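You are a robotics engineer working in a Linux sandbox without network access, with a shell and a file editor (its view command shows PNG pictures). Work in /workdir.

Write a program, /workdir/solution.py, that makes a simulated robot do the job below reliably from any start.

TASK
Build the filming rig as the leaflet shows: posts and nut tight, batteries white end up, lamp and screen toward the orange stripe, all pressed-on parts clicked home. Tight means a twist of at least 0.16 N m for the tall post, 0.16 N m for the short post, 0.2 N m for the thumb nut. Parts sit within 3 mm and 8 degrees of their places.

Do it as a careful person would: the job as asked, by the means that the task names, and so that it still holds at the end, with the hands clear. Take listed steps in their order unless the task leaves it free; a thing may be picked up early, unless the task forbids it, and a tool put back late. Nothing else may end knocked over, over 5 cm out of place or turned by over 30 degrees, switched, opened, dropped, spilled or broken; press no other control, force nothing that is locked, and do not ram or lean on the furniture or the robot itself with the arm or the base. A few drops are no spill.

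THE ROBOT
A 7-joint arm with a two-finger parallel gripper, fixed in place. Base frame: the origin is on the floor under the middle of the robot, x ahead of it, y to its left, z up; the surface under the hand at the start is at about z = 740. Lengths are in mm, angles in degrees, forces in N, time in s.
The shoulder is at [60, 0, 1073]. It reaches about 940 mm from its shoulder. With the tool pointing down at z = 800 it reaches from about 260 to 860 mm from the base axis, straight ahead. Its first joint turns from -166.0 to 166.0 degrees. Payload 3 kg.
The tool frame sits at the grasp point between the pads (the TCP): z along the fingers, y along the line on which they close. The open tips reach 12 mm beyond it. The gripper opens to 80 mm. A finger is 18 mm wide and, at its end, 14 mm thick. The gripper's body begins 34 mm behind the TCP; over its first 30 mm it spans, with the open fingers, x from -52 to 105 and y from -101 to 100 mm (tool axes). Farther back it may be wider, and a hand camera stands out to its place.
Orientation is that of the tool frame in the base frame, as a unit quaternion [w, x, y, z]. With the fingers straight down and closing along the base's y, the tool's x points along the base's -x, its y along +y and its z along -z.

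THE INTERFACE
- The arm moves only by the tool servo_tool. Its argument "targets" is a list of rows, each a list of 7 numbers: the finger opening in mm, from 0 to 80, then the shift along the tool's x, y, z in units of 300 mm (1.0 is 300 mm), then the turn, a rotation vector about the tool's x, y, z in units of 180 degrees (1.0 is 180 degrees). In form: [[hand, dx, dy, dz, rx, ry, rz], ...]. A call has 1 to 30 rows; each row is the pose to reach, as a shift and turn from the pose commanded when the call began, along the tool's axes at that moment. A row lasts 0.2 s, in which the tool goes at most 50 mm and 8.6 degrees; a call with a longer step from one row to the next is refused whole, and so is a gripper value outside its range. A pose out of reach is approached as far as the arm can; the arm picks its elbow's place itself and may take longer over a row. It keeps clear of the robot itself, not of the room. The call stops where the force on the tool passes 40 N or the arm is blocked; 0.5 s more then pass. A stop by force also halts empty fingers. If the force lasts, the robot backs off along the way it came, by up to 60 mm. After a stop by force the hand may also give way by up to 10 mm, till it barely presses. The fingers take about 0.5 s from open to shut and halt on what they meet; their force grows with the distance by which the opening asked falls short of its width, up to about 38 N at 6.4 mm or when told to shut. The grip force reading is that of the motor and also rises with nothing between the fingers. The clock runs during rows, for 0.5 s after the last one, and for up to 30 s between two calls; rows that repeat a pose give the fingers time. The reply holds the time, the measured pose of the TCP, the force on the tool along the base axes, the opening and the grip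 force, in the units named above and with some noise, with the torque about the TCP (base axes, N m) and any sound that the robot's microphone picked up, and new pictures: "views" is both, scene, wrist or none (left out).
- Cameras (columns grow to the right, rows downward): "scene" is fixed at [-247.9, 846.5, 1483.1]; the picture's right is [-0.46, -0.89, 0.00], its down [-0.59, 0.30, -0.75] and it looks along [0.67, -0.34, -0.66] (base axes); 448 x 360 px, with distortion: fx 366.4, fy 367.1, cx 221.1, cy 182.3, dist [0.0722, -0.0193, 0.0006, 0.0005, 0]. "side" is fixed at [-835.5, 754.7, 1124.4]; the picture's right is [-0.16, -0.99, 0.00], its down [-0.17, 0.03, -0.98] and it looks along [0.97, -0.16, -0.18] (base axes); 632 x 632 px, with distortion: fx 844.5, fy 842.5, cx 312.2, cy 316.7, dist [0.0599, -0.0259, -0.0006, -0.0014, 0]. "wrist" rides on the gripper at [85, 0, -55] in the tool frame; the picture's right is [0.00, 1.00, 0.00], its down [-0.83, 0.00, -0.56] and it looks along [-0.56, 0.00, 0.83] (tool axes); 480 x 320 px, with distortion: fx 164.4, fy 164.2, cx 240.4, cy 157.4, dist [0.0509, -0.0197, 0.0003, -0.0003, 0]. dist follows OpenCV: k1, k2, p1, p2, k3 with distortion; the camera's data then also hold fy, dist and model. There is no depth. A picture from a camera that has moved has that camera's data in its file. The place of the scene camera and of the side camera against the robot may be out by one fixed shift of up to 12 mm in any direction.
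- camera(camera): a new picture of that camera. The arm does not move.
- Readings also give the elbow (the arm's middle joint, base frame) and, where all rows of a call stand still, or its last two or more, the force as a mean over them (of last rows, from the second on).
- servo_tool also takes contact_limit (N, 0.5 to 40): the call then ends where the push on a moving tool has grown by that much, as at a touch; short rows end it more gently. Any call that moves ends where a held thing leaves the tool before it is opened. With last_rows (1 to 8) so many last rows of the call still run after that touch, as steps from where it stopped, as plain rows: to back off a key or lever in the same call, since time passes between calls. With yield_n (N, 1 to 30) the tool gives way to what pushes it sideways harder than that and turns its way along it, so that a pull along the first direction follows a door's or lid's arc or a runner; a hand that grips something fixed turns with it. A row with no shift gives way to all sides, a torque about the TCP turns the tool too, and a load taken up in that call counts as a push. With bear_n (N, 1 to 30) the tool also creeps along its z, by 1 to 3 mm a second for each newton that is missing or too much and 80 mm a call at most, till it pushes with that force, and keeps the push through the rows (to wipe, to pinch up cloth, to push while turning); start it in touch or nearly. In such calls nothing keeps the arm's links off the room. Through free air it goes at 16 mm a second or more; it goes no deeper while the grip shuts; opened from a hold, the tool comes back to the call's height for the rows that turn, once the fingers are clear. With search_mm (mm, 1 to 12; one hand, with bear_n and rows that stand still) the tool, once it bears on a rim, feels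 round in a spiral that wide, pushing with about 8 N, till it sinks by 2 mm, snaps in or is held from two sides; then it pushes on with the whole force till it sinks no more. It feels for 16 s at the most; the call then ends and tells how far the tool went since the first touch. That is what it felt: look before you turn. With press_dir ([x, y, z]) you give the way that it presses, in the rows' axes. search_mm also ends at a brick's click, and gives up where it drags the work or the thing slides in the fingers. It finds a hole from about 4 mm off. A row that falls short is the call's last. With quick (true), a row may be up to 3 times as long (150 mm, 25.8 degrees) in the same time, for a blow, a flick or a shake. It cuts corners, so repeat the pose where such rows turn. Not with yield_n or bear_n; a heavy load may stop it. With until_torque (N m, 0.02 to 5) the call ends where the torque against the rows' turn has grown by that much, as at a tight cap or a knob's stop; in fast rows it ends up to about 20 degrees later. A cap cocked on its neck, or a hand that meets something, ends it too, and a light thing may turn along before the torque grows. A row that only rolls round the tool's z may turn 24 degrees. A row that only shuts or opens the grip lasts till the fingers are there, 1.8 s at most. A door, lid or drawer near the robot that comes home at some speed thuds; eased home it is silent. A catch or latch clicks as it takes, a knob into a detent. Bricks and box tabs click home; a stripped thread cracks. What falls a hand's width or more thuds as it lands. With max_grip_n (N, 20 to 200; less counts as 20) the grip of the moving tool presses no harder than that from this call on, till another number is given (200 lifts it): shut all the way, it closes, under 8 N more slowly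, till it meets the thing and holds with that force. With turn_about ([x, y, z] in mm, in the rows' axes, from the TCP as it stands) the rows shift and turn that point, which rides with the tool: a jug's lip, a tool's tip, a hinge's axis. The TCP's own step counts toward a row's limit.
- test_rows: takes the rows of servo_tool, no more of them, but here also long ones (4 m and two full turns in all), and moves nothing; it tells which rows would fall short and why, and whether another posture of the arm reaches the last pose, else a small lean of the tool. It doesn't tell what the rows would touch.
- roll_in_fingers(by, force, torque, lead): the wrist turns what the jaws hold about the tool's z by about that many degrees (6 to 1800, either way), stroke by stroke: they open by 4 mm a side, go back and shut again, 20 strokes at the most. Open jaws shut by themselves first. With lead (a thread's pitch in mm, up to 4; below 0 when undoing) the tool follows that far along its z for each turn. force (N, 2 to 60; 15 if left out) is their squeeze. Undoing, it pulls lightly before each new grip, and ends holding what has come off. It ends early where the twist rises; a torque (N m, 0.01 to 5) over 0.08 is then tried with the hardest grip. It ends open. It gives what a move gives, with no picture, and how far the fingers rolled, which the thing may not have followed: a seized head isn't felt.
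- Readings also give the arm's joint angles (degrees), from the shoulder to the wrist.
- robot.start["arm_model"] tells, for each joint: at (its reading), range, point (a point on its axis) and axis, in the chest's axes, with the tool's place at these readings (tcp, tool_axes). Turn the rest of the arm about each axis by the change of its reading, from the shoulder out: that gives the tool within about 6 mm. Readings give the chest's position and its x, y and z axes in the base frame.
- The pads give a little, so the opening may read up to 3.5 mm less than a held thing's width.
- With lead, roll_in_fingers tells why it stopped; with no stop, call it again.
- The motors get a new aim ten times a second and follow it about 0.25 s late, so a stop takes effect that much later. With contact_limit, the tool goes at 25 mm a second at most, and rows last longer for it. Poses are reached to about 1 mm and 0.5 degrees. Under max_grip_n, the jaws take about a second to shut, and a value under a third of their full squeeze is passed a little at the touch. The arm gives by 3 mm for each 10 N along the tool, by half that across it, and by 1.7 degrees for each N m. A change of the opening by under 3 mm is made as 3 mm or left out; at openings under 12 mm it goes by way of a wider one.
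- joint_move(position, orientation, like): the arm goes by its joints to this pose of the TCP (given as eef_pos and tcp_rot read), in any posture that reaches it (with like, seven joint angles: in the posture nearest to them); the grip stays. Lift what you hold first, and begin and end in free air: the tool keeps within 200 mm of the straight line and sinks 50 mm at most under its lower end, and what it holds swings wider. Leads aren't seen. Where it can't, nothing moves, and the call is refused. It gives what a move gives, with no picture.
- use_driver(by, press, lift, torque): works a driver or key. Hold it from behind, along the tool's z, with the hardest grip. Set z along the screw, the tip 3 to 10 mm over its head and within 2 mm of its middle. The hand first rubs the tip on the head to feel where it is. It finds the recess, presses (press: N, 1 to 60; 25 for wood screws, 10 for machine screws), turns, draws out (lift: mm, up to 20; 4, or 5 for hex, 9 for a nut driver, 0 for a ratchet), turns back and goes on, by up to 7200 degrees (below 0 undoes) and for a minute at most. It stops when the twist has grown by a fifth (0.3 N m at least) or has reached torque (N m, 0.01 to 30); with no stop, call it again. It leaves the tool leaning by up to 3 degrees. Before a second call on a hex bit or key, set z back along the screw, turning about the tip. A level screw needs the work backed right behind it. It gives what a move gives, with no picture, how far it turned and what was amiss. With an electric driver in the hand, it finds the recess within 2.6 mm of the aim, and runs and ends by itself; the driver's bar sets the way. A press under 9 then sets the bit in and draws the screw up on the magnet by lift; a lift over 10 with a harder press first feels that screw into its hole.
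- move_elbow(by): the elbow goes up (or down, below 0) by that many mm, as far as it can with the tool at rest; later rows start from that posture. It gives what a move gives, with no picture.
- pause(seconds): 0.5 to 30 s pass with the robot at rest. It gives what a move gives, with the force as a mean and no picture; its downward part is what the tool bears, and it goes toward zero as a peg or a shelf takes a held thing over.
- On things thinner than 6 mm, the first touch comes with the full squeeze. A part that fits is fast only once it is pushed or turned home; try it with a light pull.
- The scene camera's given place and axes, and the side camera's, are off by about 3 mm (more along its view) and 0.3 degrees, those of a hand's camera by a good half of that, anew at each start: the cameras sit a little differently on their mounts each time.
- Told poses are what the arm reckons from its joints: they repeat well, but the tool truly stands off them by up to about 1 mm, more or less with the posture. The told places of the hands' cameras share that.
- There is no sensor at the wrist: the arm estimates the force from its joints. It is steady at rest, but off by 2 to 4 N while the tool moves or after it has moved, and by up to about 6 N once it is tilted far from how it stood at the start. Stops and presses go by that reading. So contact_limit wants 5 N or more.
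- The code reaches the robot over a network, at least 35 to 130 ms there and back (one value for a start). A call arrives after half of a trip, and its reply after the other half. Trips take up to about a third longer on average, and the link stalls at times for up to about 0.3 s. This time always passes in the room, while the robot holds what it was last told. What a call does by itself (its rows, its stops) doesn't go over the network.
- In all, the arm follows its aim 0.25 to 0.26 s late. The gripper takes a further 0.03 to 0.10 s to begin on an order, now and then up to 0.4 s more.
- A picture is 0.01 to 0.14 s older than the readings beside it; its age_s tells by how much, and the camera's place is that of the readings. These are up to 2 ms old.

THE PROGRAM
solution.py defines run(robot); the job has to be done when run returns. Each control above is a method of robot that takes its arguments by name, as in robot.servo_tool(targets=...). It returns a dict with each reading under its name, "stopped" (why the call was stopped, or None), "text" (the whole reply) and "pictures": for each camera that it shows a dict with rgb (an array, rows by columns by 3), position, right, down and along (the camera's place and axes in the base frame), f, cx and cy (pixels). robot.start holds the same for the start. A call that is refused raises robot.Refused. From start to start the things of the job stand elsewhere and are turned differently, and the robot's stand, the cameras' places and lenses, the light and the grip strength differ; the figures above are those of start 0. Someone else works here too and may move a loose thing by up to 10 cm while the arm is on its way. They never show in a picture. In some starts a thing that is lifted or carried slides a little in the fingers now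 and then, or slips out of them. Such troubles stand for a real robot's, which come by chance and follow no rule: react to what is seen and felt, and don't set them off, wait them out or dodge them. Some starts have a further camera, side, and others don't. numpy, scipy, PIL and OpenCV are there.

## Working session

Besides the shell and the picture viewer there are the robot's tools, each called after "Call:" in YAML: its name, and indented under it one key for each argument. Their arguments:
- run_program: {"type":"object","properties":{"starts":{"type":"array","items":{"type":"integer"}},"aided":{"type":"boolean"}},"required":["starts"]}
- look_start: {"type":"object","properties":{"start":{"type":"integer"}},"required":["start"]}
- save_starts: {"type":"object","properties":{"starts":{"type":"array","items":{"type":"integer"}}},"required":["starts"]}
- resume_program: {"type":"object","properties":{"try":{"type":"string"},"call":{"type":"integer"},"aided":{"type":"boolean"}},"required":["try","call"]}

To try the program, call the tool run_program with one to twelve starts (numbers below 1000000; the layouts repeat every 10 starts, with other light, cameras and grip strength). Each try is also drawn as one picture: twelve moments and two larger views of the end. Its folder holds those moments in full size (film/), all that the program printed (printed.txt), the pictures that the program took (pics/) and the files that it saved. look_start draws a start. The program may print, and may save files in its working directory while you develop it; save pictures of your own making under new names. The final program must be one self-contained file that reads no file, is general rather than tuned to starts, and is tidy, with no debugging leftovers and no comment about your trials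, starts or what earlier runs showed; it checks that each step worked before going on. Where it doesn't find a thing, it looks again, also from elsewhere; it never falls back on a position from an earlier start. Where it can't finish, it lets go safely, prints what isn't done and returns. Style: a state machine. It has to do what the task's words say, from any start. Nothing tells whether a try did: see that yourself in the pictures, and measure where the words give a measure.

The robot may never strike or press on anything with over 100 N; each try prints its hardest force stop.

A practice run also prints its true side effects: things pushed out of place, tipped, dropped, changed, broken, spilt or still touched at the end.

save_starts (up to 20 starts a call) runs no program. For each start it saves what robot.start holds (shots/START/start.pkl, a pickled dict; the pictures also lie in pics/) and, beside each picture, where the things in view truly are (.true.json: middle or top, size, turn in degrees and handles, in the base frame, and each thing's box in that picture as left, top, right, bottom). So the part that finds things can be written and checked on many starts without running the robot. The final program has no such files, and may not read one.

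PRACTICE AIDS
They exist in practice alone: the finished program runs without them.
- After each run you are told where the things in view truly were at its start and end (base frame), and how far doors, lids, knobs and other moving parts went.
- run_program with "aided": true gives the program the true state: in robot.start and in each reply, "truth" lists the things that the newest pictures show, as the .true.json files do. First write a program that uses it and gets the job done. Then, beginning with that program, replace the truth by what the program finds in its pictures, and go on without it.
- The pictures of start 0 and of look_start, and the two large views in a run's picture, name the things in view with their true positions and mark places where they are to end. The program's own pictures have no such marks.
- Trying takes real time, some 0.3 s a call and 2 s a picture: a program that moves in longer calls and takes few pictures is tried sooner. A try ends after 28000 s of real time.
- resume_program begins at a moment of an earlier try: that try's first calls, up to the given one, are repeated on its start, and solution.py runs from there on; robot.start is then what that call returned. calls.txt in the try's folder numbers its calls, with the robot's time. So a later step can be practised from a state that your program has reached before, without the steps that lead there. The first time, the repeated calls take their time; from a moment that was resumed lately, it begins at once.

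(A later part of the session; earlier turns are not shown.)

```bash
cd /workdir; cat src/a_geometry.py src/b_parts.py
```

```text
"""Builds the filming rig with a 7-joint arm and its hand camera.

Lengths are in mm, angles in degrees. A pose is a 4 x 4 matrix in the robot's base frame.
"""
import copy
import itertools
from collections import Counter
from dataclasses import dataclass
from enum import Enum, auto
from functools import cached_property, lru_cache

import cv2
import numpy as np
from scipy.spatial import ConvexHull
from scipy.spatial.transform import Rotation

# ---------------------------------------------------------------- geometry

X, Y, Z = np.eye(3)
DOWN = np.diag([-1.0, 1.0, -1.0])


def pose(position=(0, 0, 0), rotation=None):
    matrix = np.eye(4)
    matrix[:3, 3] = position
    if rotation is not None:
        matrix[:3, :3] = rotation
    return matrix


def turn(axis, degrees):
    return cv2.Rodrigues(np.radians(np.asarray(axis, float) * degrees))[0]


def upright(x=0, y=0, z=0, yaw=0):
    return pose((x, y, z), turn(Z, yaw))


def tool_at(position, heading, lean=0.0):
    """The hand points down with its camera behind it, seen along heading, and leans its fingers ahead."""
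    return pose(position, turn(Z, heading) @ turn(Y, -lean) @ DOWN)


def twist(vector):
    """The pose of a small shift and turn, given as six numbers."""
    return pose(vector[:3], turn(vector[3:], 1))


def inverse(matrix):
    return cv2.invert(matrix)[1]


def apply(matrix, points):
    return np.asarray(points, float) @ matrix[:3, :3].T + matrix[:3, 3]


def shifted(matrix, shift):
    return pose(shift) @ matrix


def unit(vectors):
    return vectors / np.maximum(np.linalg.norm(vectors, axis=-1, keepdims=True), 1e-9)


def wrap(angle, period=360):
    return (angle + period / 2) % period - period / 2


def direction(degrees):
    return np.array([np.cos(np.radians(degrees)), np.sin(np.radians(degrees)), 0.0])


def angle_of(vector):
    return float(np.degrees(np.arctan2(vector[1], vector[0])))


def yaw_of(matrix):
    return angle_of((matrix[0, 0] + matrix[1, 1], matrix[1, 0] - matrix[0, 1]))


def tilt_of(matrix):
    return float(np.degrees(np.arccos(np.clip(matrix[2, 2], -1, 1))))


def distance(a, b):
    return float(np.linalg.norm(a[:3, 3] - b[:3, 3]))


@dataclass(frozen=True)
class Solid:
    """A box, or a cylinder along z, with its colour. A flat one is a mark on a face."""
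    low: tuple
    high: tuple
    round: bool = False
    colour: str = "dark"
    facing: tuple = None


def box(x, y, z, colour="dark", facing=None):
    """x, y and z are ranges; a single number is a width about zero."""
    spans = [(-s / 2, s / 2) if np.isscalar(s) else s for s in (x, y, z)]
    return Solid(*zip(*spans), False, colour, facing)


def rod(diameter, z, colour="dark", at=(0, 0), facing=None):
    r = diameter / 2
    return Solid((at[0] - r, at[1] - r, z[0]), (at[0] + r, at[1] + r, z[1]), True, colour, facing)


class Shape:
    """A rigid thing made of solids, with sample points along its edges and on its faces."""

    def __init__(self, *solids, spacing=2.5):
        self.solids = solids
        self.spacing = spacing
        bodies = [s for s in solids if s.facing is None]
        low, high = np.array([s.low for s in bodies], float), np.array([s.high for s in bodies], float)
        self.middles, self.halves = (low + high) / 2, (high - low) / 2
        self.round = np.array([s.round for s in bodies])
        self.low, self.high = low.min(0), high.max(0)
        self.middle = (self.low + self.high) / 2
        self.radius = np.linalg.norm(self.high - self.low) / 2

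    @cached_property
    def edges(self):
        """Rows of point, tangent and the normals of the two faces that meet there; and each row's colour."""
        return self._by_colour(self._edges_of)

    @cached_property
    def faces(self):
        """Points on the faces, and their colours."""
        return self._by_colour(self._faces_of)

    @cached_property
    def cloud(self):
        return np.concatenate([self.edges[0][::2, 0], self.faces[0]])

    @cached_property
    def corners(self):
        return np.concatenate([self.middles + self.halves * signs for signs in itertools.product((1, -1), repeat=3)])

    @cached_property
    def tips(self):
        """The corners of the boxes, and points on the rims of the cylinders."""
        scale = np.where(self.round[:, None], (0.707, 0.707, 1), 1)
        return np.concatenate([self.middles + self.halves * scale * signs for signs in itertools.product((1, -1), repeat=3)])

    def laid(self, rotation):
        """The pose, with this rotation, in which the shape's lowest point is at height 0."""
        return pose(-Z * (self.edges[0][:, 0] @ rotation[2]).min(), rotation)

    def gap(self, points):
        """The signed distance of each point from the shape."""
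        offsets = np.asarray(points, float).T[:, None] - self.middles.T[..., None]
        x, y, z = np.abs(offsets) - self.halves.T[..., None]
        x[self.round], y[self.round] = np.hypot(*offsets[:2, self.round]) - self.halves[self.round, :1], -1e3
        outside = np.sqrt(np.maximum(x, 0) ** 2 + np.maximum(y, 0) ** 2 + np.maximum(z, 0) ** 2)
        return (outside + np.minimum(np.maximum(np.maximum(x, y), z), 0)).min(0)

    def hits(self, origin, rays, shrink=0.0):
        """For each ray and solid, the multiple of the ray at which it enters; inf if it misses."""
        start, halves = origin - self.middles, self.halves - shrink
        rays = np.where(np.abs(rays) < 1e-9, 1e-9, rays)[:, None]
        first, second = (-halves - start) / rays, (halves - start) / rays
        enter, leave = np.minimum(first, second).max(2), np.maximum(first, second).min(2)
        if self.round.any():
            a = (rays[..., :2] ** 2).sum(2)
            b = (rays[..., :2] * start[:, :2]).sum(2)
            square = b * b - a * ((start[:, :2] ** 2).sum(1) - halves[:, 0] ** 2)
            root = np.sqrt(np.maximum(square, 0))
            enter = np.where(self.round, np.maximum(enter, (-b - root) / a), enter)
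            leave = np.where(self.round, np.minimum(leave, (-b + root) / a), leave)
        return np.where((enter < leave) & (enter > 0), enter, np.inf)

    def hides(self, origin, points, shrink=0.25):
        return self.hits(origin, points - origin, shrink).min(1) < 1

    def _fractions(self, length):
        count = int(np.clip(length / self.spacing + 0.37, 1, 40))
        return (np.arange(count) + 0.5) / count

    def _by_colour(self, sample):
        samples = [sample(solid) for solid in self.solids]
        return np.concatenate(samples), np.repeat([s.colour for s in self.solids], [len(s) for s in samples])

    def _edges_of(self, solid):
        middle, half = np.add(solid.low, solid.high) / 2, np.subtract(solid.high, solid.low) / 2
        found = []
        if solid.round:
            for share in self._fractions(2.5 * np.pi * half[0]):
                out = direction(360 * share)
                found += [(middle + out * half[0] + Z * half[2] * side, np.cross(Z, out), out, Z * side)
                          for side in ((1, -1) if solid.facing is None else (1,))]
        else:
            for along, (a, b) in zip(range(3), ((1, 2), (2, 0), (0, 1))):
                sides = [(1,) if half[k] == 0 else (1, -1) for k in (a, b)]
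                for sa, sb in itertools.product(*sides) if half[along] else ():
                    axis, na, nb = np.eye(3)[along], np.eye(3)[a] * sa, np.eye(3)[b] * sb
                    found += [(middle + (na + nb + axis * (2 * share - 1)) * half, axis, na, nb)
                              for share in self._fractions(2 * half[along])]
        found = np.array(found)
        if solid.facing is not None:
            found[:, 2] = found[:, 3] = solid.facing
        elif not any(s.colour != solid.colour for s in self.solids if s.facing is None and self._touch(s, solid)):
            point, _, na, nb = found.transpose(1, 0, 2)
            covered = [self.gap(point + 0.3 * (na * i + nb * j)) < 0 for i, j in ((1, -1), (-1, 1), (1, 1))]
            found = found[np.sum(covered, axis=0) % 2 == 0]
        return found

    def _faces_of(self, solid):
        middle, half = np.add(solid.low, solid.high) / 2, np.subtract(solid.high, solid.low) / 2
        areas = 4 * np.roll(half, 1) * np.roll(half, 2)
        random = np.random.default_rng(0)
        count = int(4 * np.sqrt(areas.sum()))
        spots = random.uniform(-0.8, 0.8, (count, 3))
        sides = random.choice(3, count, p=areas / areas.sum())
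        spots[np.arange(count), sides] = random.choice((-1, 1), count)
        if solid.round:
            spots[:, :2] = unit(spots[:, :2]) * np.abs(spots[:, :2]).max(1, keepdims=True)
        points = middle + spots * half
        for other in self.solids:
            if other is not solid and solid.facing is None:
                points = points[Shape(Solid(other.low, other.high, other.round)).gap(points) > 0.1]
        return points

    @staticmethod
    def _touch(a, b):
        return np.all(np.minimum(a.high, b.high) >= np.maximum(a.low, b.low))

    def outline(self, eye):
        """Points and tangents of the edges that can be seen from eye."""
        point, tangent, na, nb = self.edges[0].transpose(1, 0, 2)
        sight = unit(eye - point)
        faces = np.maximum((na * sight).sum(1), (nb * sight).sum(1)) > 0.03
        points, tangents = [point[faces]], [tangent[faces]]
        for middle, half in zip(self.middles[self.round], self.halves[self.round]):
            toward = eye[:2] - middle[:2]
            if np.hypot(*toward) > half[0] * 1.05:
                spread = np.degrees(np.arccos(half[0] / np.hypot(*toward)))
                heights = np.outer(2 * self._fractions(2 * half[2]) - 1, Z * half[2])
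                for side in (spread, -spread):
                    points.append(middle + direction(angle_of(toward) + side) * half[0] + heights)
                    tangents.append(np.tile(Z, (len(heights), 1)))
        points, tangents = np.concatenate(points), np.concatenate(tangents)
        return points, tangents, ~self.hides(eye, points)


# ---------------------------------------------------------------- the parts
# A part's frame lies at the middle of its foot; its front (stripe, screen, lip) faces -y.

UP, UNDER, FRONT = (0, 0, 1), (0, 0, -1), (0, -1, 0)
PLATE_TOP = 11.2
BOSS, LAMP_STUD, MIC_STUD = (0, -21.5), (-135, 10.5), (135, 10.5)

BATTERY = Shape(rod(14, (0, 36), "green"), rod(14, (36, 49), "white"), spacing=2)
SHAPES = {
    "plate": Shape(box(329.2, (-52.6, 59.8), (3, PLATE_TOP)), box(329, (-59.8, -52.6), (3, PLATE_TOP), "orange"),
                   rod(6.3, (PLATE_TOP, 23.4), "steel", LAMP_STUD), rod(6.3, (PLATE_TOP, 23.4), "steel", MIC_STUD),
                   box(12, (-27.5, -15.5), (PLATE_TOP, 21.7), "steel"), rod(6.3, (21.7, 33), "steel", BOSS)),
    "leaflet": Shape(box(423, (0, 3), (0, 305), "paper"), spacing=8),
    "block": Shape(box(170, 130, (0, 23.8), "wood"), box(168, 4, (23.8, 23.8), "any", UP),
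                   box(168, (43.3, 52.7), (23.8, 23.8), "any", UP), rod(15.2, (23.8, 23.8), "any", (-60, -45), UP),
                   rod(15.2, (23.8, 23.8), "any", (-10, -45), UP)),
    "lamp": Shape(box(83.7, (-15.9, 24), (0, 75.2)), box(69.6, (-23.6, -15.9), (0, 8.5)),
                  box((34.8, 41.85), (-23.6, -15.9), (0, 75)), box((-41.85, -34.8), (-23.6, -15.9), (0, 75)),
                  box(69.4, (-15.9, -15.9), (8.8, 71), "white", FRONT),
                  rod(15.2, (75.2, 75.2), at=(16, 8), facing=UP), rod(15.2, (75.2, 75.2), at=(-16, 8), facing=UP)),
    "cradle": Shape(box(44, (-35.4, 36), (0, 12.2)), box(44, (28.7, 36), (12.2, 83.8)),
                    box(43.6, (15, 19), (12.2, 23.2), "orange"), rod(5.8, (83.8, 95.3), "steel", (0, 32.3)),
                    box(13.4, (-25.7, -12.3), (12.2, 12.2), facing=UP)),
    "nut": Shape(rod(24.7, (0, 18.2), "gold"), spacing=2),
    "short post": Shape(rod(26.2, (0, 31.5), "red"), rod(24.4, (31.5, 34.8), "red"), rod(11.8, (34.8, 47.8), "any"),
                        spacing=2),
    "holder": Shape(rod(31.8, (0, 45.1), "white"), rod(23.3, (45.1, 45.1), "any", facing=UP), spacing=2),
    "cover": Shape(box(59.5, 23.4, (0, 14.6), "any"), box(59.5, 23.4, (14.6, 17.8), "grey"), spacing=2),
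    "windscreen": Shape(rod(38, (0, 38.5)), rod(27, (38.5, 43.5)), spacing=2),
    "clamp": Shape(box(35.7, 27.8, (8.3, 22.2)), box(35.6, (-13.8, -9.3), (0, 8.3), "orange"),
                   box(35.7, (9.8, 13.9), (0, 8.3)), rod(7.4, (22.2, 22.2), at=(0, 5.1), facing=UP), spacing=2),
    "tall post": Shape(rod(26.2, (0, 56.5), "any"), rod(24.4, (56.5, 59.8), "steel"), rod(11.8, (59.8, 72.8), "steel"),
                       spacing=2),
    "left battery": BATTERY,
    "right battery": BATTERY,
    "filter": Shape(box(76, 3.2, (0, 68), "amber"), box(25.5, 3.2, (68, 73.4), "amber"),
                    box(25.5, 12, (73.4, 88), "amber")),
    "phone": Shape(box(146, 8.2, (0, 70.5), "teal"), box(140, (-4.1, -4.1), (3, 67.5), "any", FRONT)),
    "microphone": Shape(rod(19.8, (0, 72), "any"), rod(16, (72, 94)), rod(10, (94, 98.2)), spacing=2),
}
ROUND = {name for name, shape in SHAPES.items() if shape.round.all()}
LEANING = pose((0, 0, 4), turn(X, -30))  # how the leaflet stands
IN_BLOCK = {"left battery": upright(-60, -45, 6), "right battery": upright(-10, -45, 6),
            "microphone": upright(50, -45, 6), "filter": upright(0, 0, 6), "phone": upright(0, 48, 6)}
IN_SLOTS = ("filter", "phone")  # these can slide along their slots in the block
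LOOSE = [name for name in SHAPES if name not in IN_BLOCK]  # what stands on the table at first


def rests(name):
    """The poses in which a part can lie on a table at height 0, upright first."""
    tumbles = {"cradle": (128.5, 270), "filter": (86.5, 273.5), "phone": (90, 270)}.get(name, (90, 180, 270))
    rotations = [turn(X, angle) for angle in (0, *tumbles)] + [turn(Y, 90), turn(Y, 270)]
    return [SHAPES[name].laid(rotation) for rotation in rotations[:3 if name in (*ROUND, *IN_SLOTS) else None]]


@dataclass(frozen=True)
class Grip:
    """Where the pads go, the width between them, and the axis along which they close (None: any level one)."""
    point: tuple
    width: float
    across: str = None
    force: float = 200
    squash: float = 3.5

    @property
    def opening(self):
        return min(self.width + 13, 80)

    def fits(self, width):
        return self.width - self.squash < width < self.width + 2.5

    def grasps(self, leans):
        """Poses of the tool in the part's frame."""
        headings = {None: range(0, 360, 15), "x": (90, 270), "y": (0, 180), "z": (0, 180)}[self.across]
        frame = pose(self.point, turn(X, 90 * (self.across == "z")))
        return [frame @ tool_at((0, 0, 0), heading, lean) for heading in headings for lean in leans]


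def grips_at(width, across=None, x=(0,), y=(0,), z=(0,), **softness):
    return [Grip(point, width, across, **softness) for point in itertools.product(x, y, z)]


@dataclass(frozen=True)
class Step:
    """How a part joins its base. Heights count from its seat: it meets the base at entry and sinks freely to rest."""
    base: str
    seat: tuple
    joint: str
    entry: float
    rest: float
    grips: tuple
    shy: float = 0  # keeps the part this far in front of its base on the way down to the entry
    pecks: tuple = ()  # where to try a part that would jam if it were rubbed round to find its way in


BATTERY_GRIPS = (Grip((0, 0, 49), 14),)
STEPS = {  # in the leaflet's order
    "tall post": Step("plate", (*LAMP_STUD, PLATE_TOP), "screw", 12.2, 4, (Grip((0, 0, 47), 25.6),)),
    "short post": Step("plate", (*MIC_STUD, PLATE_TOP), "screw", 12.2, 4, (Grip((0, 0, 23), 25.6),)),
    "cradle": Step("plate", (0, -2.5, PLATE_TOP), "slot", 22, 0,
                   (Grip((0, 32.3, 72), 44, "x"), Grip((0, 32.3, 73), 7.3, "y"))),
    "nut": Step("plate", (*BOSS, 23.3), "screw", 9.8, 6, (Grip((0, 0, 15.5), 24.7), Grip((0, 0, 17.5), 24.7))),
    "lamp": Step("tall post", (0, -4.3, 59.5), "snap", 13.5, 3, (Grip((0, 4.3, 56), 39.9, "y"),)),
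    "holder": Step("short post", (0, 0, 34.5), "snap", 13, 6, (Grip((0, 0, 32), 31.8),)),
    "left battery": Step("lamp", (-16, 8, 37), "slot", 38, 3.5, BATTERY_GRIPS),
    "right battery": Step("lamp", (16, 8, 37), "slot", 38, 3.5, BATTERY_GRIPS),
    "filter": Step("lamp", (0, -17.6, 6), "slot", 63, 0, (Grip((0, 0, 84), 25.5, "x"), Grip((0, 0, 84), 12, "y")),
                   shy=2.5, pecks=((0, 1), (1, 0.6), (-1, 0.6), (2, 0.6), (-2, 0.6), (0, 2))),
    "cover": Step("lamp", (0, 8, 75.3), "snap", 11, 2, (Grip((0, 0, 15), 59.5, "x"), Grip((0, 0, 17.5), 59.5, "x"),
                                                        Grip((0, 0, 17.5), 23.4, "y"))),
    "phone": Step("cradle", (0, 24, 12), "slot", 11.5, 0, (Grip((-37, 0, 59), 8.2, "y"), Grip((37, 0, 59), 8.2, "y")),
                  shy=4, pecks=((0, 1), (0, 2), (0, -1))),
    "microphone": Step("holder", (0, 0, 19), "slot", 26, 0, (Grip((0, 0, 86), 16),)),
    "windscreen": Step("microphone", (0, 0, 72), "snap", 26, 2, (Grip((0, 0, 29), 38, force=20, squash=18),)),
    "clamp": Step("cradle", (0, 27.1, 76.3), "snap", 11, 3, (Grip((0, 0, 17), 27.8, "y"), Grip((0, 3.5, 21), 35.7, "x"))),
}
STUD_GRIPS = {"tall post": Grip((*LAMP_STUD, 28), 6.3), "short post": Grip((*MIC_STUD, 28), 6.3)}
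NEAR_GRIPS = {"lamp": [Grip((x, -32.5, z), 7, "x") for x in (-38.3, 38.3) for z in (40, 55)],
              "cradle": [Grip((0, y, 18), 44, "x") for y in (0, -22)]}  # to draw a part by that is too far to lift
PUSH_GRIPS = [Grip((x, -82, 19), width, "x") for x, width in ((0, 67), (20, 50), (-20, 50))]
TURNING_GRIPS = {  # to take a fallen part by, from any side
    "tall post": grips_at(25.6, z=(15, 30, 45)),
    "short post": grips_at(25.6, z=(8, 16, 24)),
    "cradle": (grips_at(44, "x", y=(32.3,), z=(10, 45, 72)) + grips_at(44, "x", y=(-25, 0), z=(6,))
               + grips_at(7.3, "y", x=(-12, 12), y=(32.3,), z=(55, 72))),
    "nut": grips_at(24.7, z=(5, 9, 13)),
    "lamp": (grips_at(47.6, "y", x=(-38, 38), y=(0.2,), z=(14, 38, 61))
             + grips_at(75.2, "z", x=(-30, 0, 30), y=(-6, 4, 14), z=(37.6,))),
    "holder": grips_at(31.8, z=(10, 22, 35)),
    "left battery": grips_at(14, z=(10, 25, 38)),
    "right battery": grips_at(14, z=(10, 25, 38)),
    "filter": grips_at(25.5, "x", z=(81,)),
    "cover": grips_at(59.5, "x", y=(-6, 0, 6), z=(5, 13)) + grips_at(23.4, "y", x=(-20, 0, 20), z=(5, 13)),
    "phone": grips_at(70.5, "z", x=(-55, -35, 35, 55), z=(35.2,)) + grips_at(8.2, "y", x=(-55, -37, 37, 55), z=(45, 60)),
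    "microphone": grips_at(19.8, z=(45, 62)),
    "windscreen": grips_at(38, z=(10, 20, 30), force=20, squash=18),
    "clamp": grips_at(35.7, "x", y=(-8, 0, 8), z=(12, 18)) + grips_at(27.8, "y", x=(-11, 0, 11), z=(6, 16)),
}
```

```bash
cd /workdir; cat src/c_vision.py src/d_search.py
```

```text
# ---------------------------------------------------------------- fitting shapes to pictures

ON_TABLE = (15, 15, 0, 0, 0, 15)
TABLE_HEIGHT = 740.0

# For each colour: its hue, its saturation, its brightness against the table's, and how far any grey passes for it.
COLOURS = {"dark": (None, None, (-1, 0.62), 0.45), "grey": (None, (0.03, 1), (0.62, 1.55), 0.3),
           "white": (None, (-1, 0.08), (0.7, 9), 0.3), "steel": (None, None, (0.6, 9), 0.3),
           "paper": (None, (-1, 0.1), (0.55, 9), 0.6), "red": ((-30, 9), (0.42, 2), None, 0),
           "orange": ((12, 30), (0.45, 2), (0.55, 9), 0), "wood": ((5, 31), (0.22, 0.64), (-1, 1.25), 0),
           "amber": ((27, 38), (0.5, 2), None, 0), "gold": ((37, 68), (0.28, 2), None, 0),
           "green": ((100, 148), (0.3, 2), None, 0), "teal": ((150, 198), (0.3, 2), None, 0)}


def within(values, span, softness):
    """How far each value lies in the span, from 0 to 1."""
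    if span is None:
        return 1.0
    return np.clip(np.minimum(values - span[0], span[1] - values) / softness + 0.5, 0, 1)


def gripper_shape(opening):
    half = opening / 2
    fingers = [box(width, sorted((side * (half + inner), side * (half + outer))), height)
               for side in (1, -1) for width, inner, outer, height in ((22, -2, 16, (-10, 14)), (24, 3, 26, (-36, -10)))]
    return Shape(*fingers, box(42, 206, (-110, -33)), spacing=200)


def quaternion_matrix(wxyz):
    return Rotation.from_quat(np.roll(wxyz, -1)).as_matrix()


def tool_pose(reading):
    return pose(reading["eef_pos"], quaternion_matrix(reading["tcp_rot"]))


class View:
    """A picture with its camera. mount corrects the camera's told place; tint is the table's hue and saturation."""

    def __init__(self, reading, mount, tint=None, camera="wrist"):
        picture = reading["pictures"][camera]
        axes = np.array([picture["right"], picture["down"], picture["along"]], float).T
        self.told = pose(picture["position"], Rotation.from_matrix(axes).as_matrix())
        self.mount = mount
        self.tool = tool_pose(reading)
        self.lens = np.array([[picture["f"], 0, picture["cx"]], [0, picture.get("fy", picture["f"]), picture["cy"]],
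                              [0, 0, 1]])
        self.distortion = np.array(picture.get("dist", np.zeros(5)), float)
        self.light = cv2.GaussianBlur((np.asarray(picture["rgb"], np.float32) / 255) ** 2, (0, 0), 0.7)
        self.height, self.width = self.light.shape[:2]
        self.blockers = [(gripper_shape(reading["width"]), self.tool)]
        self.tint = tint or self._main_tint()

    def _main_tint(self):
        hue, saturation, _ = cv2.split(cv2.cvtColor(np.sqrt(self.light), cv2.COLOR_RGB2HSV))
        counts, steps = np.histogram(hue, 36, (0, 360), weights=saturation * (saturation > 0.25))
        chosen = (np.abs(wrap(hue - steps[counts.argmax()] - 5)) < 15) & (saturation > 0.25)
        return float(np.median(hue[chosen])), float(np.median(saturation[chosen]))

    @cached_property
    def colours(self):
        """For the table and for each colour, how well each pixel fits it."""
        hue, saturation, value = cv2.split(cv2.cvtColor(np.sqrt(self.light), cv2.COLOR_RGB2HSV))
        tinted = within(wrap(hue - self.tint[0]), (-20, 20), 10)
        table = tinted * within(saturation / self.tint[1], (0.7, 9), 0.25)
        value /= np.median(value[table > 0.5]) if (table > 0.5).sum() > 500 else 0.6
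        table *= within(value, (0.45, 9), 0.15)
        grey = np.maximum(within(saturation, (-1, 0.24), 0.1), tinted) * (1 - table)
        fits = {"table": table, "any": 1 - table}
        for name, (hues, saturations, values, leniency) in COLOURS.items():
            fit = within(saturation, saturations, 0.06) * within(value, values, 0.2)
            fits[name] = fit * within(wrap(hue - 120) + 120, hues, 6) if hues else grey * np.maximum(fit, leniency)
        return fits

    @cached_property
    def ridges(self):
        """For each of eight directions, how clear an edge of that direction runs near each pixel."""
        grey = np.sqrt(self.light) * 255
        gradient = np.stack([cv2.Sobel(grey, -1, *order) / 8 for order in ((1, 0), (0, 1))], axis=-1)
        slopes = [np.linalg.norm(gradient @ np.float32(direction(22.5 * k)[:2]), axis=2) for k in range(8)]
        clarities = [np.clip((slopes[k - 4] - 1.7 * slopes[k] - 1.5) / 5, 0, 1) for k in range(8)]
        return np.array([cv2.GaussianBlur(cv2.dilate(clarity, np.ones((3, 3))), (0, 0), 1) for clarity in clarities])

    @cached_property
    def open_pixels(self):
        """1 where the gripper does not hide the room."""
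        columns, rows = np.meshgrid(np.arange(1.5, self.width, 4), np.arange(1.5, self.height, 4))
        (shape, place), = self.blockers
        rays = self.rays(np.c_[columns.ravel(), rows.ravel()]) @ place[:3, :3]
        free = np.isinf(shape.hits(apply(inverse(place), self.camera[:3, 3]), rays).min(1))
        return cv2.resize(free.reshape(rows.shape).astype(np.float32), (self.width, self.height))

    @property
    def camera(self):
        return self.told @ self.mount

    def pixels(self, seen):
        """The pixels of points given in the camera's frame."""
        x, y = np.clip(seen[:, :2] / np.maximum(seen[:, 2:], 1), -2, 2).T
        k1, k2, p1, p2, k3 = self.distortion
        r = x * x + y * y
        scale = 1 + r * (k1 + r * (k2 + r * k3))
        bent = np.c_[x * scale + 2 * p1 * x * y + p2 * (r + 2 * x * x), y * scale + p1 * (r + 2 * y * y) + 2 * p2 * x * y]
        return bent * np.diag(self.lens)[:2] + self.lens[:2, 2]

    def project(self, points, blockers=(), border=5):
        """The pixels of points in the base frame, and which of them are in sight."""
        camera = self.camera
        seen = apply(inverse(camera), points)
        pixels = self.pixels(seen)
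        visible = (seen[:, 2] > 20) & (np.hypot(seen[:, 0], seen[:, 1]) < 1.7 * seen[:, 2])
        visible &= np.all((pixels > border) & (pixels < (self.width - 1 - border, self.height - 1 - border)), axis=1)
        visible[visible] = self.at(self.open_pixels, pixels[visible]) > 0.8
        for shape, place in blockers:
            toward = apply(place, shape.middle) - camera[:3, 3]
            aside = np.linalg.norm(np.cross(unit(points - camera[:3, 3]), toward), axis=1)
            doubtful = visible & (aside < shape.radius)
            if doubtful.any():
                back = inverse(place)
                visible[doubtful] = ~shape.hides(apply(back, camera[:3, 3]), apply(back, points[doubtful]))
        return pixels, visible

    def cover(self, things):
        """1 at the pixels that these things take up."""
        mask = np.zeros((self.height, self.width), np.uint8)
        for shape, place in things:
            seen = apply(inverse(self.camera) @ place, shape.cloud)
            if (seen[:, 2] > 20).sum() > 2:
                cv2.fillConvexPoly(mask, cv2.convexHull(self.pixels(seen[seen[:, 2] > 20]).astype(np.int32)), 1)
        return mask

    def table_share(self, points):
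        """How much the picture looks like bare table toward each point."""
        pixels, visible = self.project(points)
        return visible * self.at(self.colours["table"], pixels * visible[:, None])

    def rays(self, pixels):
        flat = cv2.undistortPoints(np.asarray(pixels, float).reshape(-1, 1, 2), self.lens, self.distortion)
        return unit(np.c_[flat.reshape(-1, 2), np.ones(len(flat))] @ self.camera[:3, :3].T)

    @staticmethod
    def at(image, pixels):
        return image[(pixels[:, 1] + 0.5).astype(int), (pixels[:, 0] + 0.5).astype(int)]

    def sample(self, image, pixels, method=cv2.INTER_LINEAR):
        """The image's values at a two-dimensional array of pixels."""
        pixels = pixels.astype(np.float32)
        return cv2.remap(image, pixels[..., 0], pixels[..., 1], method, borderMode=cv2.BORDER_REPLICATE)

    def likeness(self, shape, lie, spots):
        """How well the picture shows the edges and the colours of a shape with the pose lie, shifted to each spot."""
        eye, random = apply(inverse(lie), self.camera[:3, 3] - spots.mean(0)), np.random.default_rng(0)

        def pixels_of(points):
            pixels = self.pixels(apply(inverse(self.camera), np.concatenate(apply(lie, points) + spots[:, None])))
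            return np.clip(pixels, 0, (self.width - 1, self.height - 1))

        points, tangents, clear = shape.outline(eye)
        chosen = random.permutation(np.flatnonzero(clear))[:40]
        starts, ends = pixels_of(points[chosen]), pixels_of(points[chosen] + tangents[chosen])
        slants = np.rint(np.arctan2(*(ends - starts).T[::-1]) * 8 / np.pi).astype(int) % 8
        edges = self.ridges[slants, *np.rint(starts).astype(int).T[::-1]].reshape(len(spots), -1).mean(1)
        points, colours = shape.faces
        clear = ~shape.hides(eye, points, 0.05)
        fits = [self.at(self.colours[colour], pixels_of(random.permutation(points[clear & (colours == colour)])[:10]))
                for colour in set(colours[clear])]
        return edges, np.mean([fit.reshape(len(spots), -1).mean(1) for fit in fits], axis=0)

    def match_edges(self, shape, place, reach, blockers=()):
        """Looks, up to reach pixels to each side, for the picture's edge at each visible edge point.

        Gives the points, how the edge moves with each (pixels per mm), the offsets found and their weights.
        """
        camera = self.camera
        points, tangents, clear = shape.outline(apply(inverse(place), camera[:3, 3]))
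        points, tangents = apply(place, points[clear]), tangents[clear] @ place[:3, :3].T
        pixels, visible = self.project(points, blockers)
        if visible.sum() < 3:
            return np.zeros((0, 3)), np.zeros((0, 3)), np.zeros(0), np.zeros((0, 2))
        points, tangents, pixels = points[visible], tangents[visible], pixels[visible]
        back = inverse(camera)
        slopes = np.stack([self.pixels(apply(back, points + 0.1 * axis)) - pixels for axis in (X, Y, Z)], 2) * 10
        along = np.einsum("nij,nj->ni", slopes, tangents)
        density = np.clip(np.linalg.norm(along, axis=1) * shape.spacing / 2, 0, 1)
        along = unit(along)
        across = along[:, ::-1] * (-1, 1)
        steps = np.arange(-reach - 1, reach + 1.01, 0.5)
        line = pixels[:, None] + across[:, None] * steps[:, None]
        profile = np.mean([self.sample(self.light, line + along[:, None] * k, cv2.INTER_CUBIC) for k in (-1, 0, 1)], 0)
        slope = np.linalg.norm(profile[:, 2:] - profile[:, :-2], axis=2)
        contrast = np.linalg.norm(np.sqrt(np.abs(profile[:, 2:])) - np.sqrt(np.abs(profile[:, :-2])), axis=2) * 255
        peaks = (slope[:, 1:-1] >= slope[:, :-2]) & (slope[:, 1:-1] > slope[:, 2:])
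        merit = peaks * np.sqrt(contrast[:, 1:-1]) * np.exp(-(steps[2:-2] / reach) ** 2)
        rows, best = np.arange(len(points)), merit.argmax(1) + 1
        before, top, after = (slope[rows, best + k] for k in (-1, 0, 1))
        offsets = steps[best + 1] + 0.25 * np.clip((before - after) / np.minimum(before - 2 * top + after, -1e-9), -1, 1)
        strength = (merit.max(1) > 0) * np.clip((contrast[rows, best] - 4) / 10, 0, 1)
        return points, np.einsum("ni,nij->nj", across, slopes), offsets, np.c_[strength * density, density]


def twist_slopes(points, slopes, frame):
    """How far the edges move for a small shift and turn of their points in frame."""
    slopes, points = slopes @ frame[:3, :3], apply(inverse(frame), points)
    return np.c_[slopes, np.radians(np.cross(points, slopes))]


def robust_solve(slopes, offsets, weights, freedom, start, scale):
    """Least squares that ignores outliers, with a prior of width freedom about -start."""
    prior = np.diag(1 / np.maximum(freedom, 1e-5) ** 2)
    step = np.zeros(len(freedom))
    for round_ in range(6):
        trusted = weights / (1 + ((offsets - slopes @ step) / (scale * (3 if round_ == 0 else 1))) ** 2)
        normal = slopes.T @ (slopes * trusted[:, None]) + prior
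        step = np.linalg.solve(normal, slopes.T @ (trusted * offsets) - prior @ start)
    return step


@dataclass
class Fit:
    motion: np.ndarray  # takes the assumed places to the fitted ones
    support: float  # the share of the visible edges that the pictures confirm
    seen: float  # how many edge points were in sight
    colour: float  # how well the faces show their colours

    @property
    def evidence(self):
        return self.support * self.colour * min(self.seen / 15, 1)


def each_with_others(things, blockers):
    return [(shape, place, [*blockers, *things[:k], *things[k + 1:]]) for k, (shape, place) in enumerate(things)]


def fit_things(things, views, frame, freedom, blockers=(), reaches=(5, 3, 2, 1.5)):
    """Moves things, a list of (shape, place), as one body until their edges lie on those of the pictures.

    freedom is how far they may be off in the shifts and turns of frame.
    """
    total, freedom = np.zeros(6), np.array(freedom, float)
    for reach in reaches:
        moved = frame @ twist(total)
        standing = [(shape, moved @ inverse(frame) @ place) for shape, place in things]
        matches = [view.match_edges(shape, place, reach, others)
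                   for view in views for shape, place, others in each_with_others(standing, blockers)]
        points, slopes, offsets, weights = (np.concatenate(column) for column in zip(*matches))
        if not weights[:, 1].any():
            return Fit(np.eye(4), 0, 0, 0)
        slopes = twist_slopes(points, slopes, pose(moved[:3, 3], frame[:3, :3]))
        step = robust_solve(slopes, offsets, weights[:, 0], freedom, total, 0.3 * reach)
        total += step
    confirmed, seen = weights[np.abs(offsets - slopes @ step) < 0.8, 0].sum(), weights[:, 1].sum()
    return Fit(frame @ twist(total) @ inverse(frame), confirmed / seen, seen, colour_match(standing, views, blockers))


def colour_match(things, views, blockers=(), colour=None):
    """How well the pictures show the things' own colours, or the given one, on their faces; from 0 to 1."""
    found = {}
    for view, (shape, place, others) in itertools.product(views, each_with_others(things, blockers)):
        points, colours = shape.faces
        pixels, visible = view.project(apply(place, points), others)
        visible[visible] = ~shape.hides(apply(inverse(place), view.camera[:3, 3]), points[visible], 0.05)
        for own in set(colours[visible]) - {"any"}:
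            found.setdefault(own, []).extend(view.at(view.colours[colour or own], pixels[visible & (colours == own)]))
    weights = np.sqrt([len(fits) for fits in found.values()])
    return float(np.average([np.mean(fits) for fits in found.values()], weights=weights)) if found else 0.0


def calibrate(views, things, blockers=()):
    """Finds the camera's true mount and the table's height along with the places of things that stand on it.

    things is a list of (shape, place). The views get the mount; it is returned with the new places.
    """
    freedom = np.r_[3, 3, 3, 0.25, 0.25, 0.25, 10, np.tile((10, 10, 10), len(things))]
    total, told = np.zeros(len(freedom)), views[0].mount
    for reach in (5, 4, 3, 2, 1.5, 1.5, None):
        mount = told @ twist(total[:6])
        places = [shifted(upright(*place[:3, 3], yaw) @ pose(rotation=place[:3, :3]), (x, y, total[6]))
                  for (_, place), (x, y, yaw) in zip(things, total[7:].reshape(-1, 3))]
        for view in views:
            view.mount = mount
        if reach is None:
            return mount, places
        rows, standing = [], [(shape, place) for (shape, _), place in zip(things, places)]
        for view, (k, (shape, place, others)) in itertools.product(views, enumerate(each_with_others(standing, blockers))):
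            points, slopes, offsets, weights = view.match_edges(shape, place, reach, others)
            own, row = twist_slopes(points, slopes, pose(place[:3, 3])), np.zeros((len(points), len(freedom)))
            row[:, :6], row[:, 6] = -twist_slopes(points, slopes, view.camera), own[:, 2]
            row[:, 7 + 3 * k:10 + 3 * k] = own[:, (0, 1, 5)]
            rows.append((row, offsets, weights[:, 0]))
        total += robust_solve(*(np.concatenate(column) for column in zip(*rows)), freedom, total, 0.3 * reach)


# ---------------------------------------------------------------- searching the table


class Volume:
    """The colours that several pictures show, on average, at the cells of a grid above a part of the table.

    The pixels of known things count as showing no colour.
    """
    STEPS, LAYERS = np.array([4.0, 4.0, 6.0]), 18

    def __init__(self, views, known, low, high, table, wanted):
        self.origin = np.array([low[0], low[1], table])
        self.size = tuple((np.subtract(high, low)[:2] // self.STEPS[:2] + 1).astype(int))
        self.floor = self.origin + np.indices((*self.size, 1)).reshape(3, -1).T * self.STEPS
        self.wanted = wanted(self.floor)
        columns = np.flatnonzero(self.wanted)
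        names = list(views[0].colours)
        means = np.zeros((len(names), self.LAYERS, len(self.floor)), np.float32)
        covers = [view.cover(known) for view in views]
        for layer in range(self.LAYERS):
            cells = self.floor[columns] + Z * (2 + layer * self.STEPS[2])
            sums, weights = np.zeros((len(names), len(cells))), np.full(len(cells), 0.1)
            for view, cover in zip(views, covers):
                pixels, visible = view.project(cells, border=1)
                pixels = pixels[visible]
                weight = np.minimum(250 / np.linalg.norm(cells[visible] - view.camera[:3, 3], axis=1), 1) ** 2
                new = 1 - view.at(cover, pixels)
                sums[:, visible] += np.array([view.at(view.colours[name], pixels) for name in names]) * weight * new
                weights[visible] += weight * (0.3 + 0.7 * new)
            means[:, layer, columns] = sums / weights
        self.colours = dict(zip(names, means.reshape(len(names), self.LAYERS, *self.size)))

    def _means(self, colour, patterns):
        """For each pattern of offsets and each cell of the floor, the mean of a colour at those offsets."""
        cells = np.rint((patterns - 2 * Z) / self.STEPS).astype(int)
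        margin = np.abs(cells[..., :2]).max()
        padded = np.pad(self.colours[colour], ((0, 0), (margin, margin), (margin, margin)))
        totals = np.zeros((len(patterns), *self.size), np.float32)
        for total, offsets in zip(totals, cells + (margin, margin, 0)):
            for x, y, layer in offsets:
                total += padded[np.clip(layer, 0, self.LAYERS - 1), x:x + self.size[0], y:y + self.size[1]]
        return totals / patterns.shape[1]

    def likely_places(self, shape, rest, yaws):
        """The places on the table where the shape's colours best fill its edges and end at them, best first."""
        rows, colours = shape.edges
        point, outward = rows[:, 0], rows[:, 2] + rows[:, 3]
        inner = apply(rest, point - np.minimum(2.5, shape.halves.min(0)) * outward)
        outer = apply(rest, point + 6 * outward)
        usable = (outer[:, 2] < self.STEPS[2] * (self.LAYERS - 1)) & np.any(rows[:, 2] != rows[:, 3], axis=1)
        scores, shares = 0, 0
        for colour in sorted(set(colours[usable]) - {"any"}):
            chosen = np.flatnonzero(usable & (colours == colour))
            share = np.sqrt(len(chosen))
            chosen = np.random.default_rng(0).permutation(chosen)[:70]
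            filled, beyond = (self._means(colour, np.array([side[chosen] @ turn(Z, yaw).T for yaw in yaws]))
                              for side in (inner, outer))
            scores, shares = scores + share * (filled - 0.8 * beyond), shares + share
        scores = np.where(self.wanted.reshape(self.size), scores / shares, -1)
        while scores.max() > 0.03:
            k, x, y = np.unravel_index(scores.argmax(), scores.shape)
            yield upright(*(self.origin + (x, y, 0) * self.STEPS), yaws[k]) @ rest
            alike = np.abs(wrap(np.array(yaws) - yaws[k])) < 50
            scores[alike, max(x - 6, 0):x + 7, max(y - 6, 0):y + 7] = -1


def likely_lies(shape, lies, spots, views):
    """The places at which the pictures show most of the shape's edges, best first.

    Each of the lies is tried with the middle of the shape's body over each of the spots.
    """
    lies = [shifted(lie, -apply(lie, shape.middles[0]) * (1, 1, 0)) for lie in lies]
    edges, colours = np.mean([[view.likeness(shape, lie, spots) for lie in lies] for view in views], axis=0).transpose(1, 0, 2)
    scores = edges * colours
    while scores.max() > 0:
        k, spot = np.unravel_index(scores.argmax(), scores.shape)
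        yield shifted(lies[k], spots[spot])
        alike = [np.trace(lie[:3, :3].T @ lies[k][:3, :3]) > 2.6 for lie in lies]
        scores[np.ix_(alike, np.linalg.norm(spots - spots[spot], axis=1) < 15)] = 0
```

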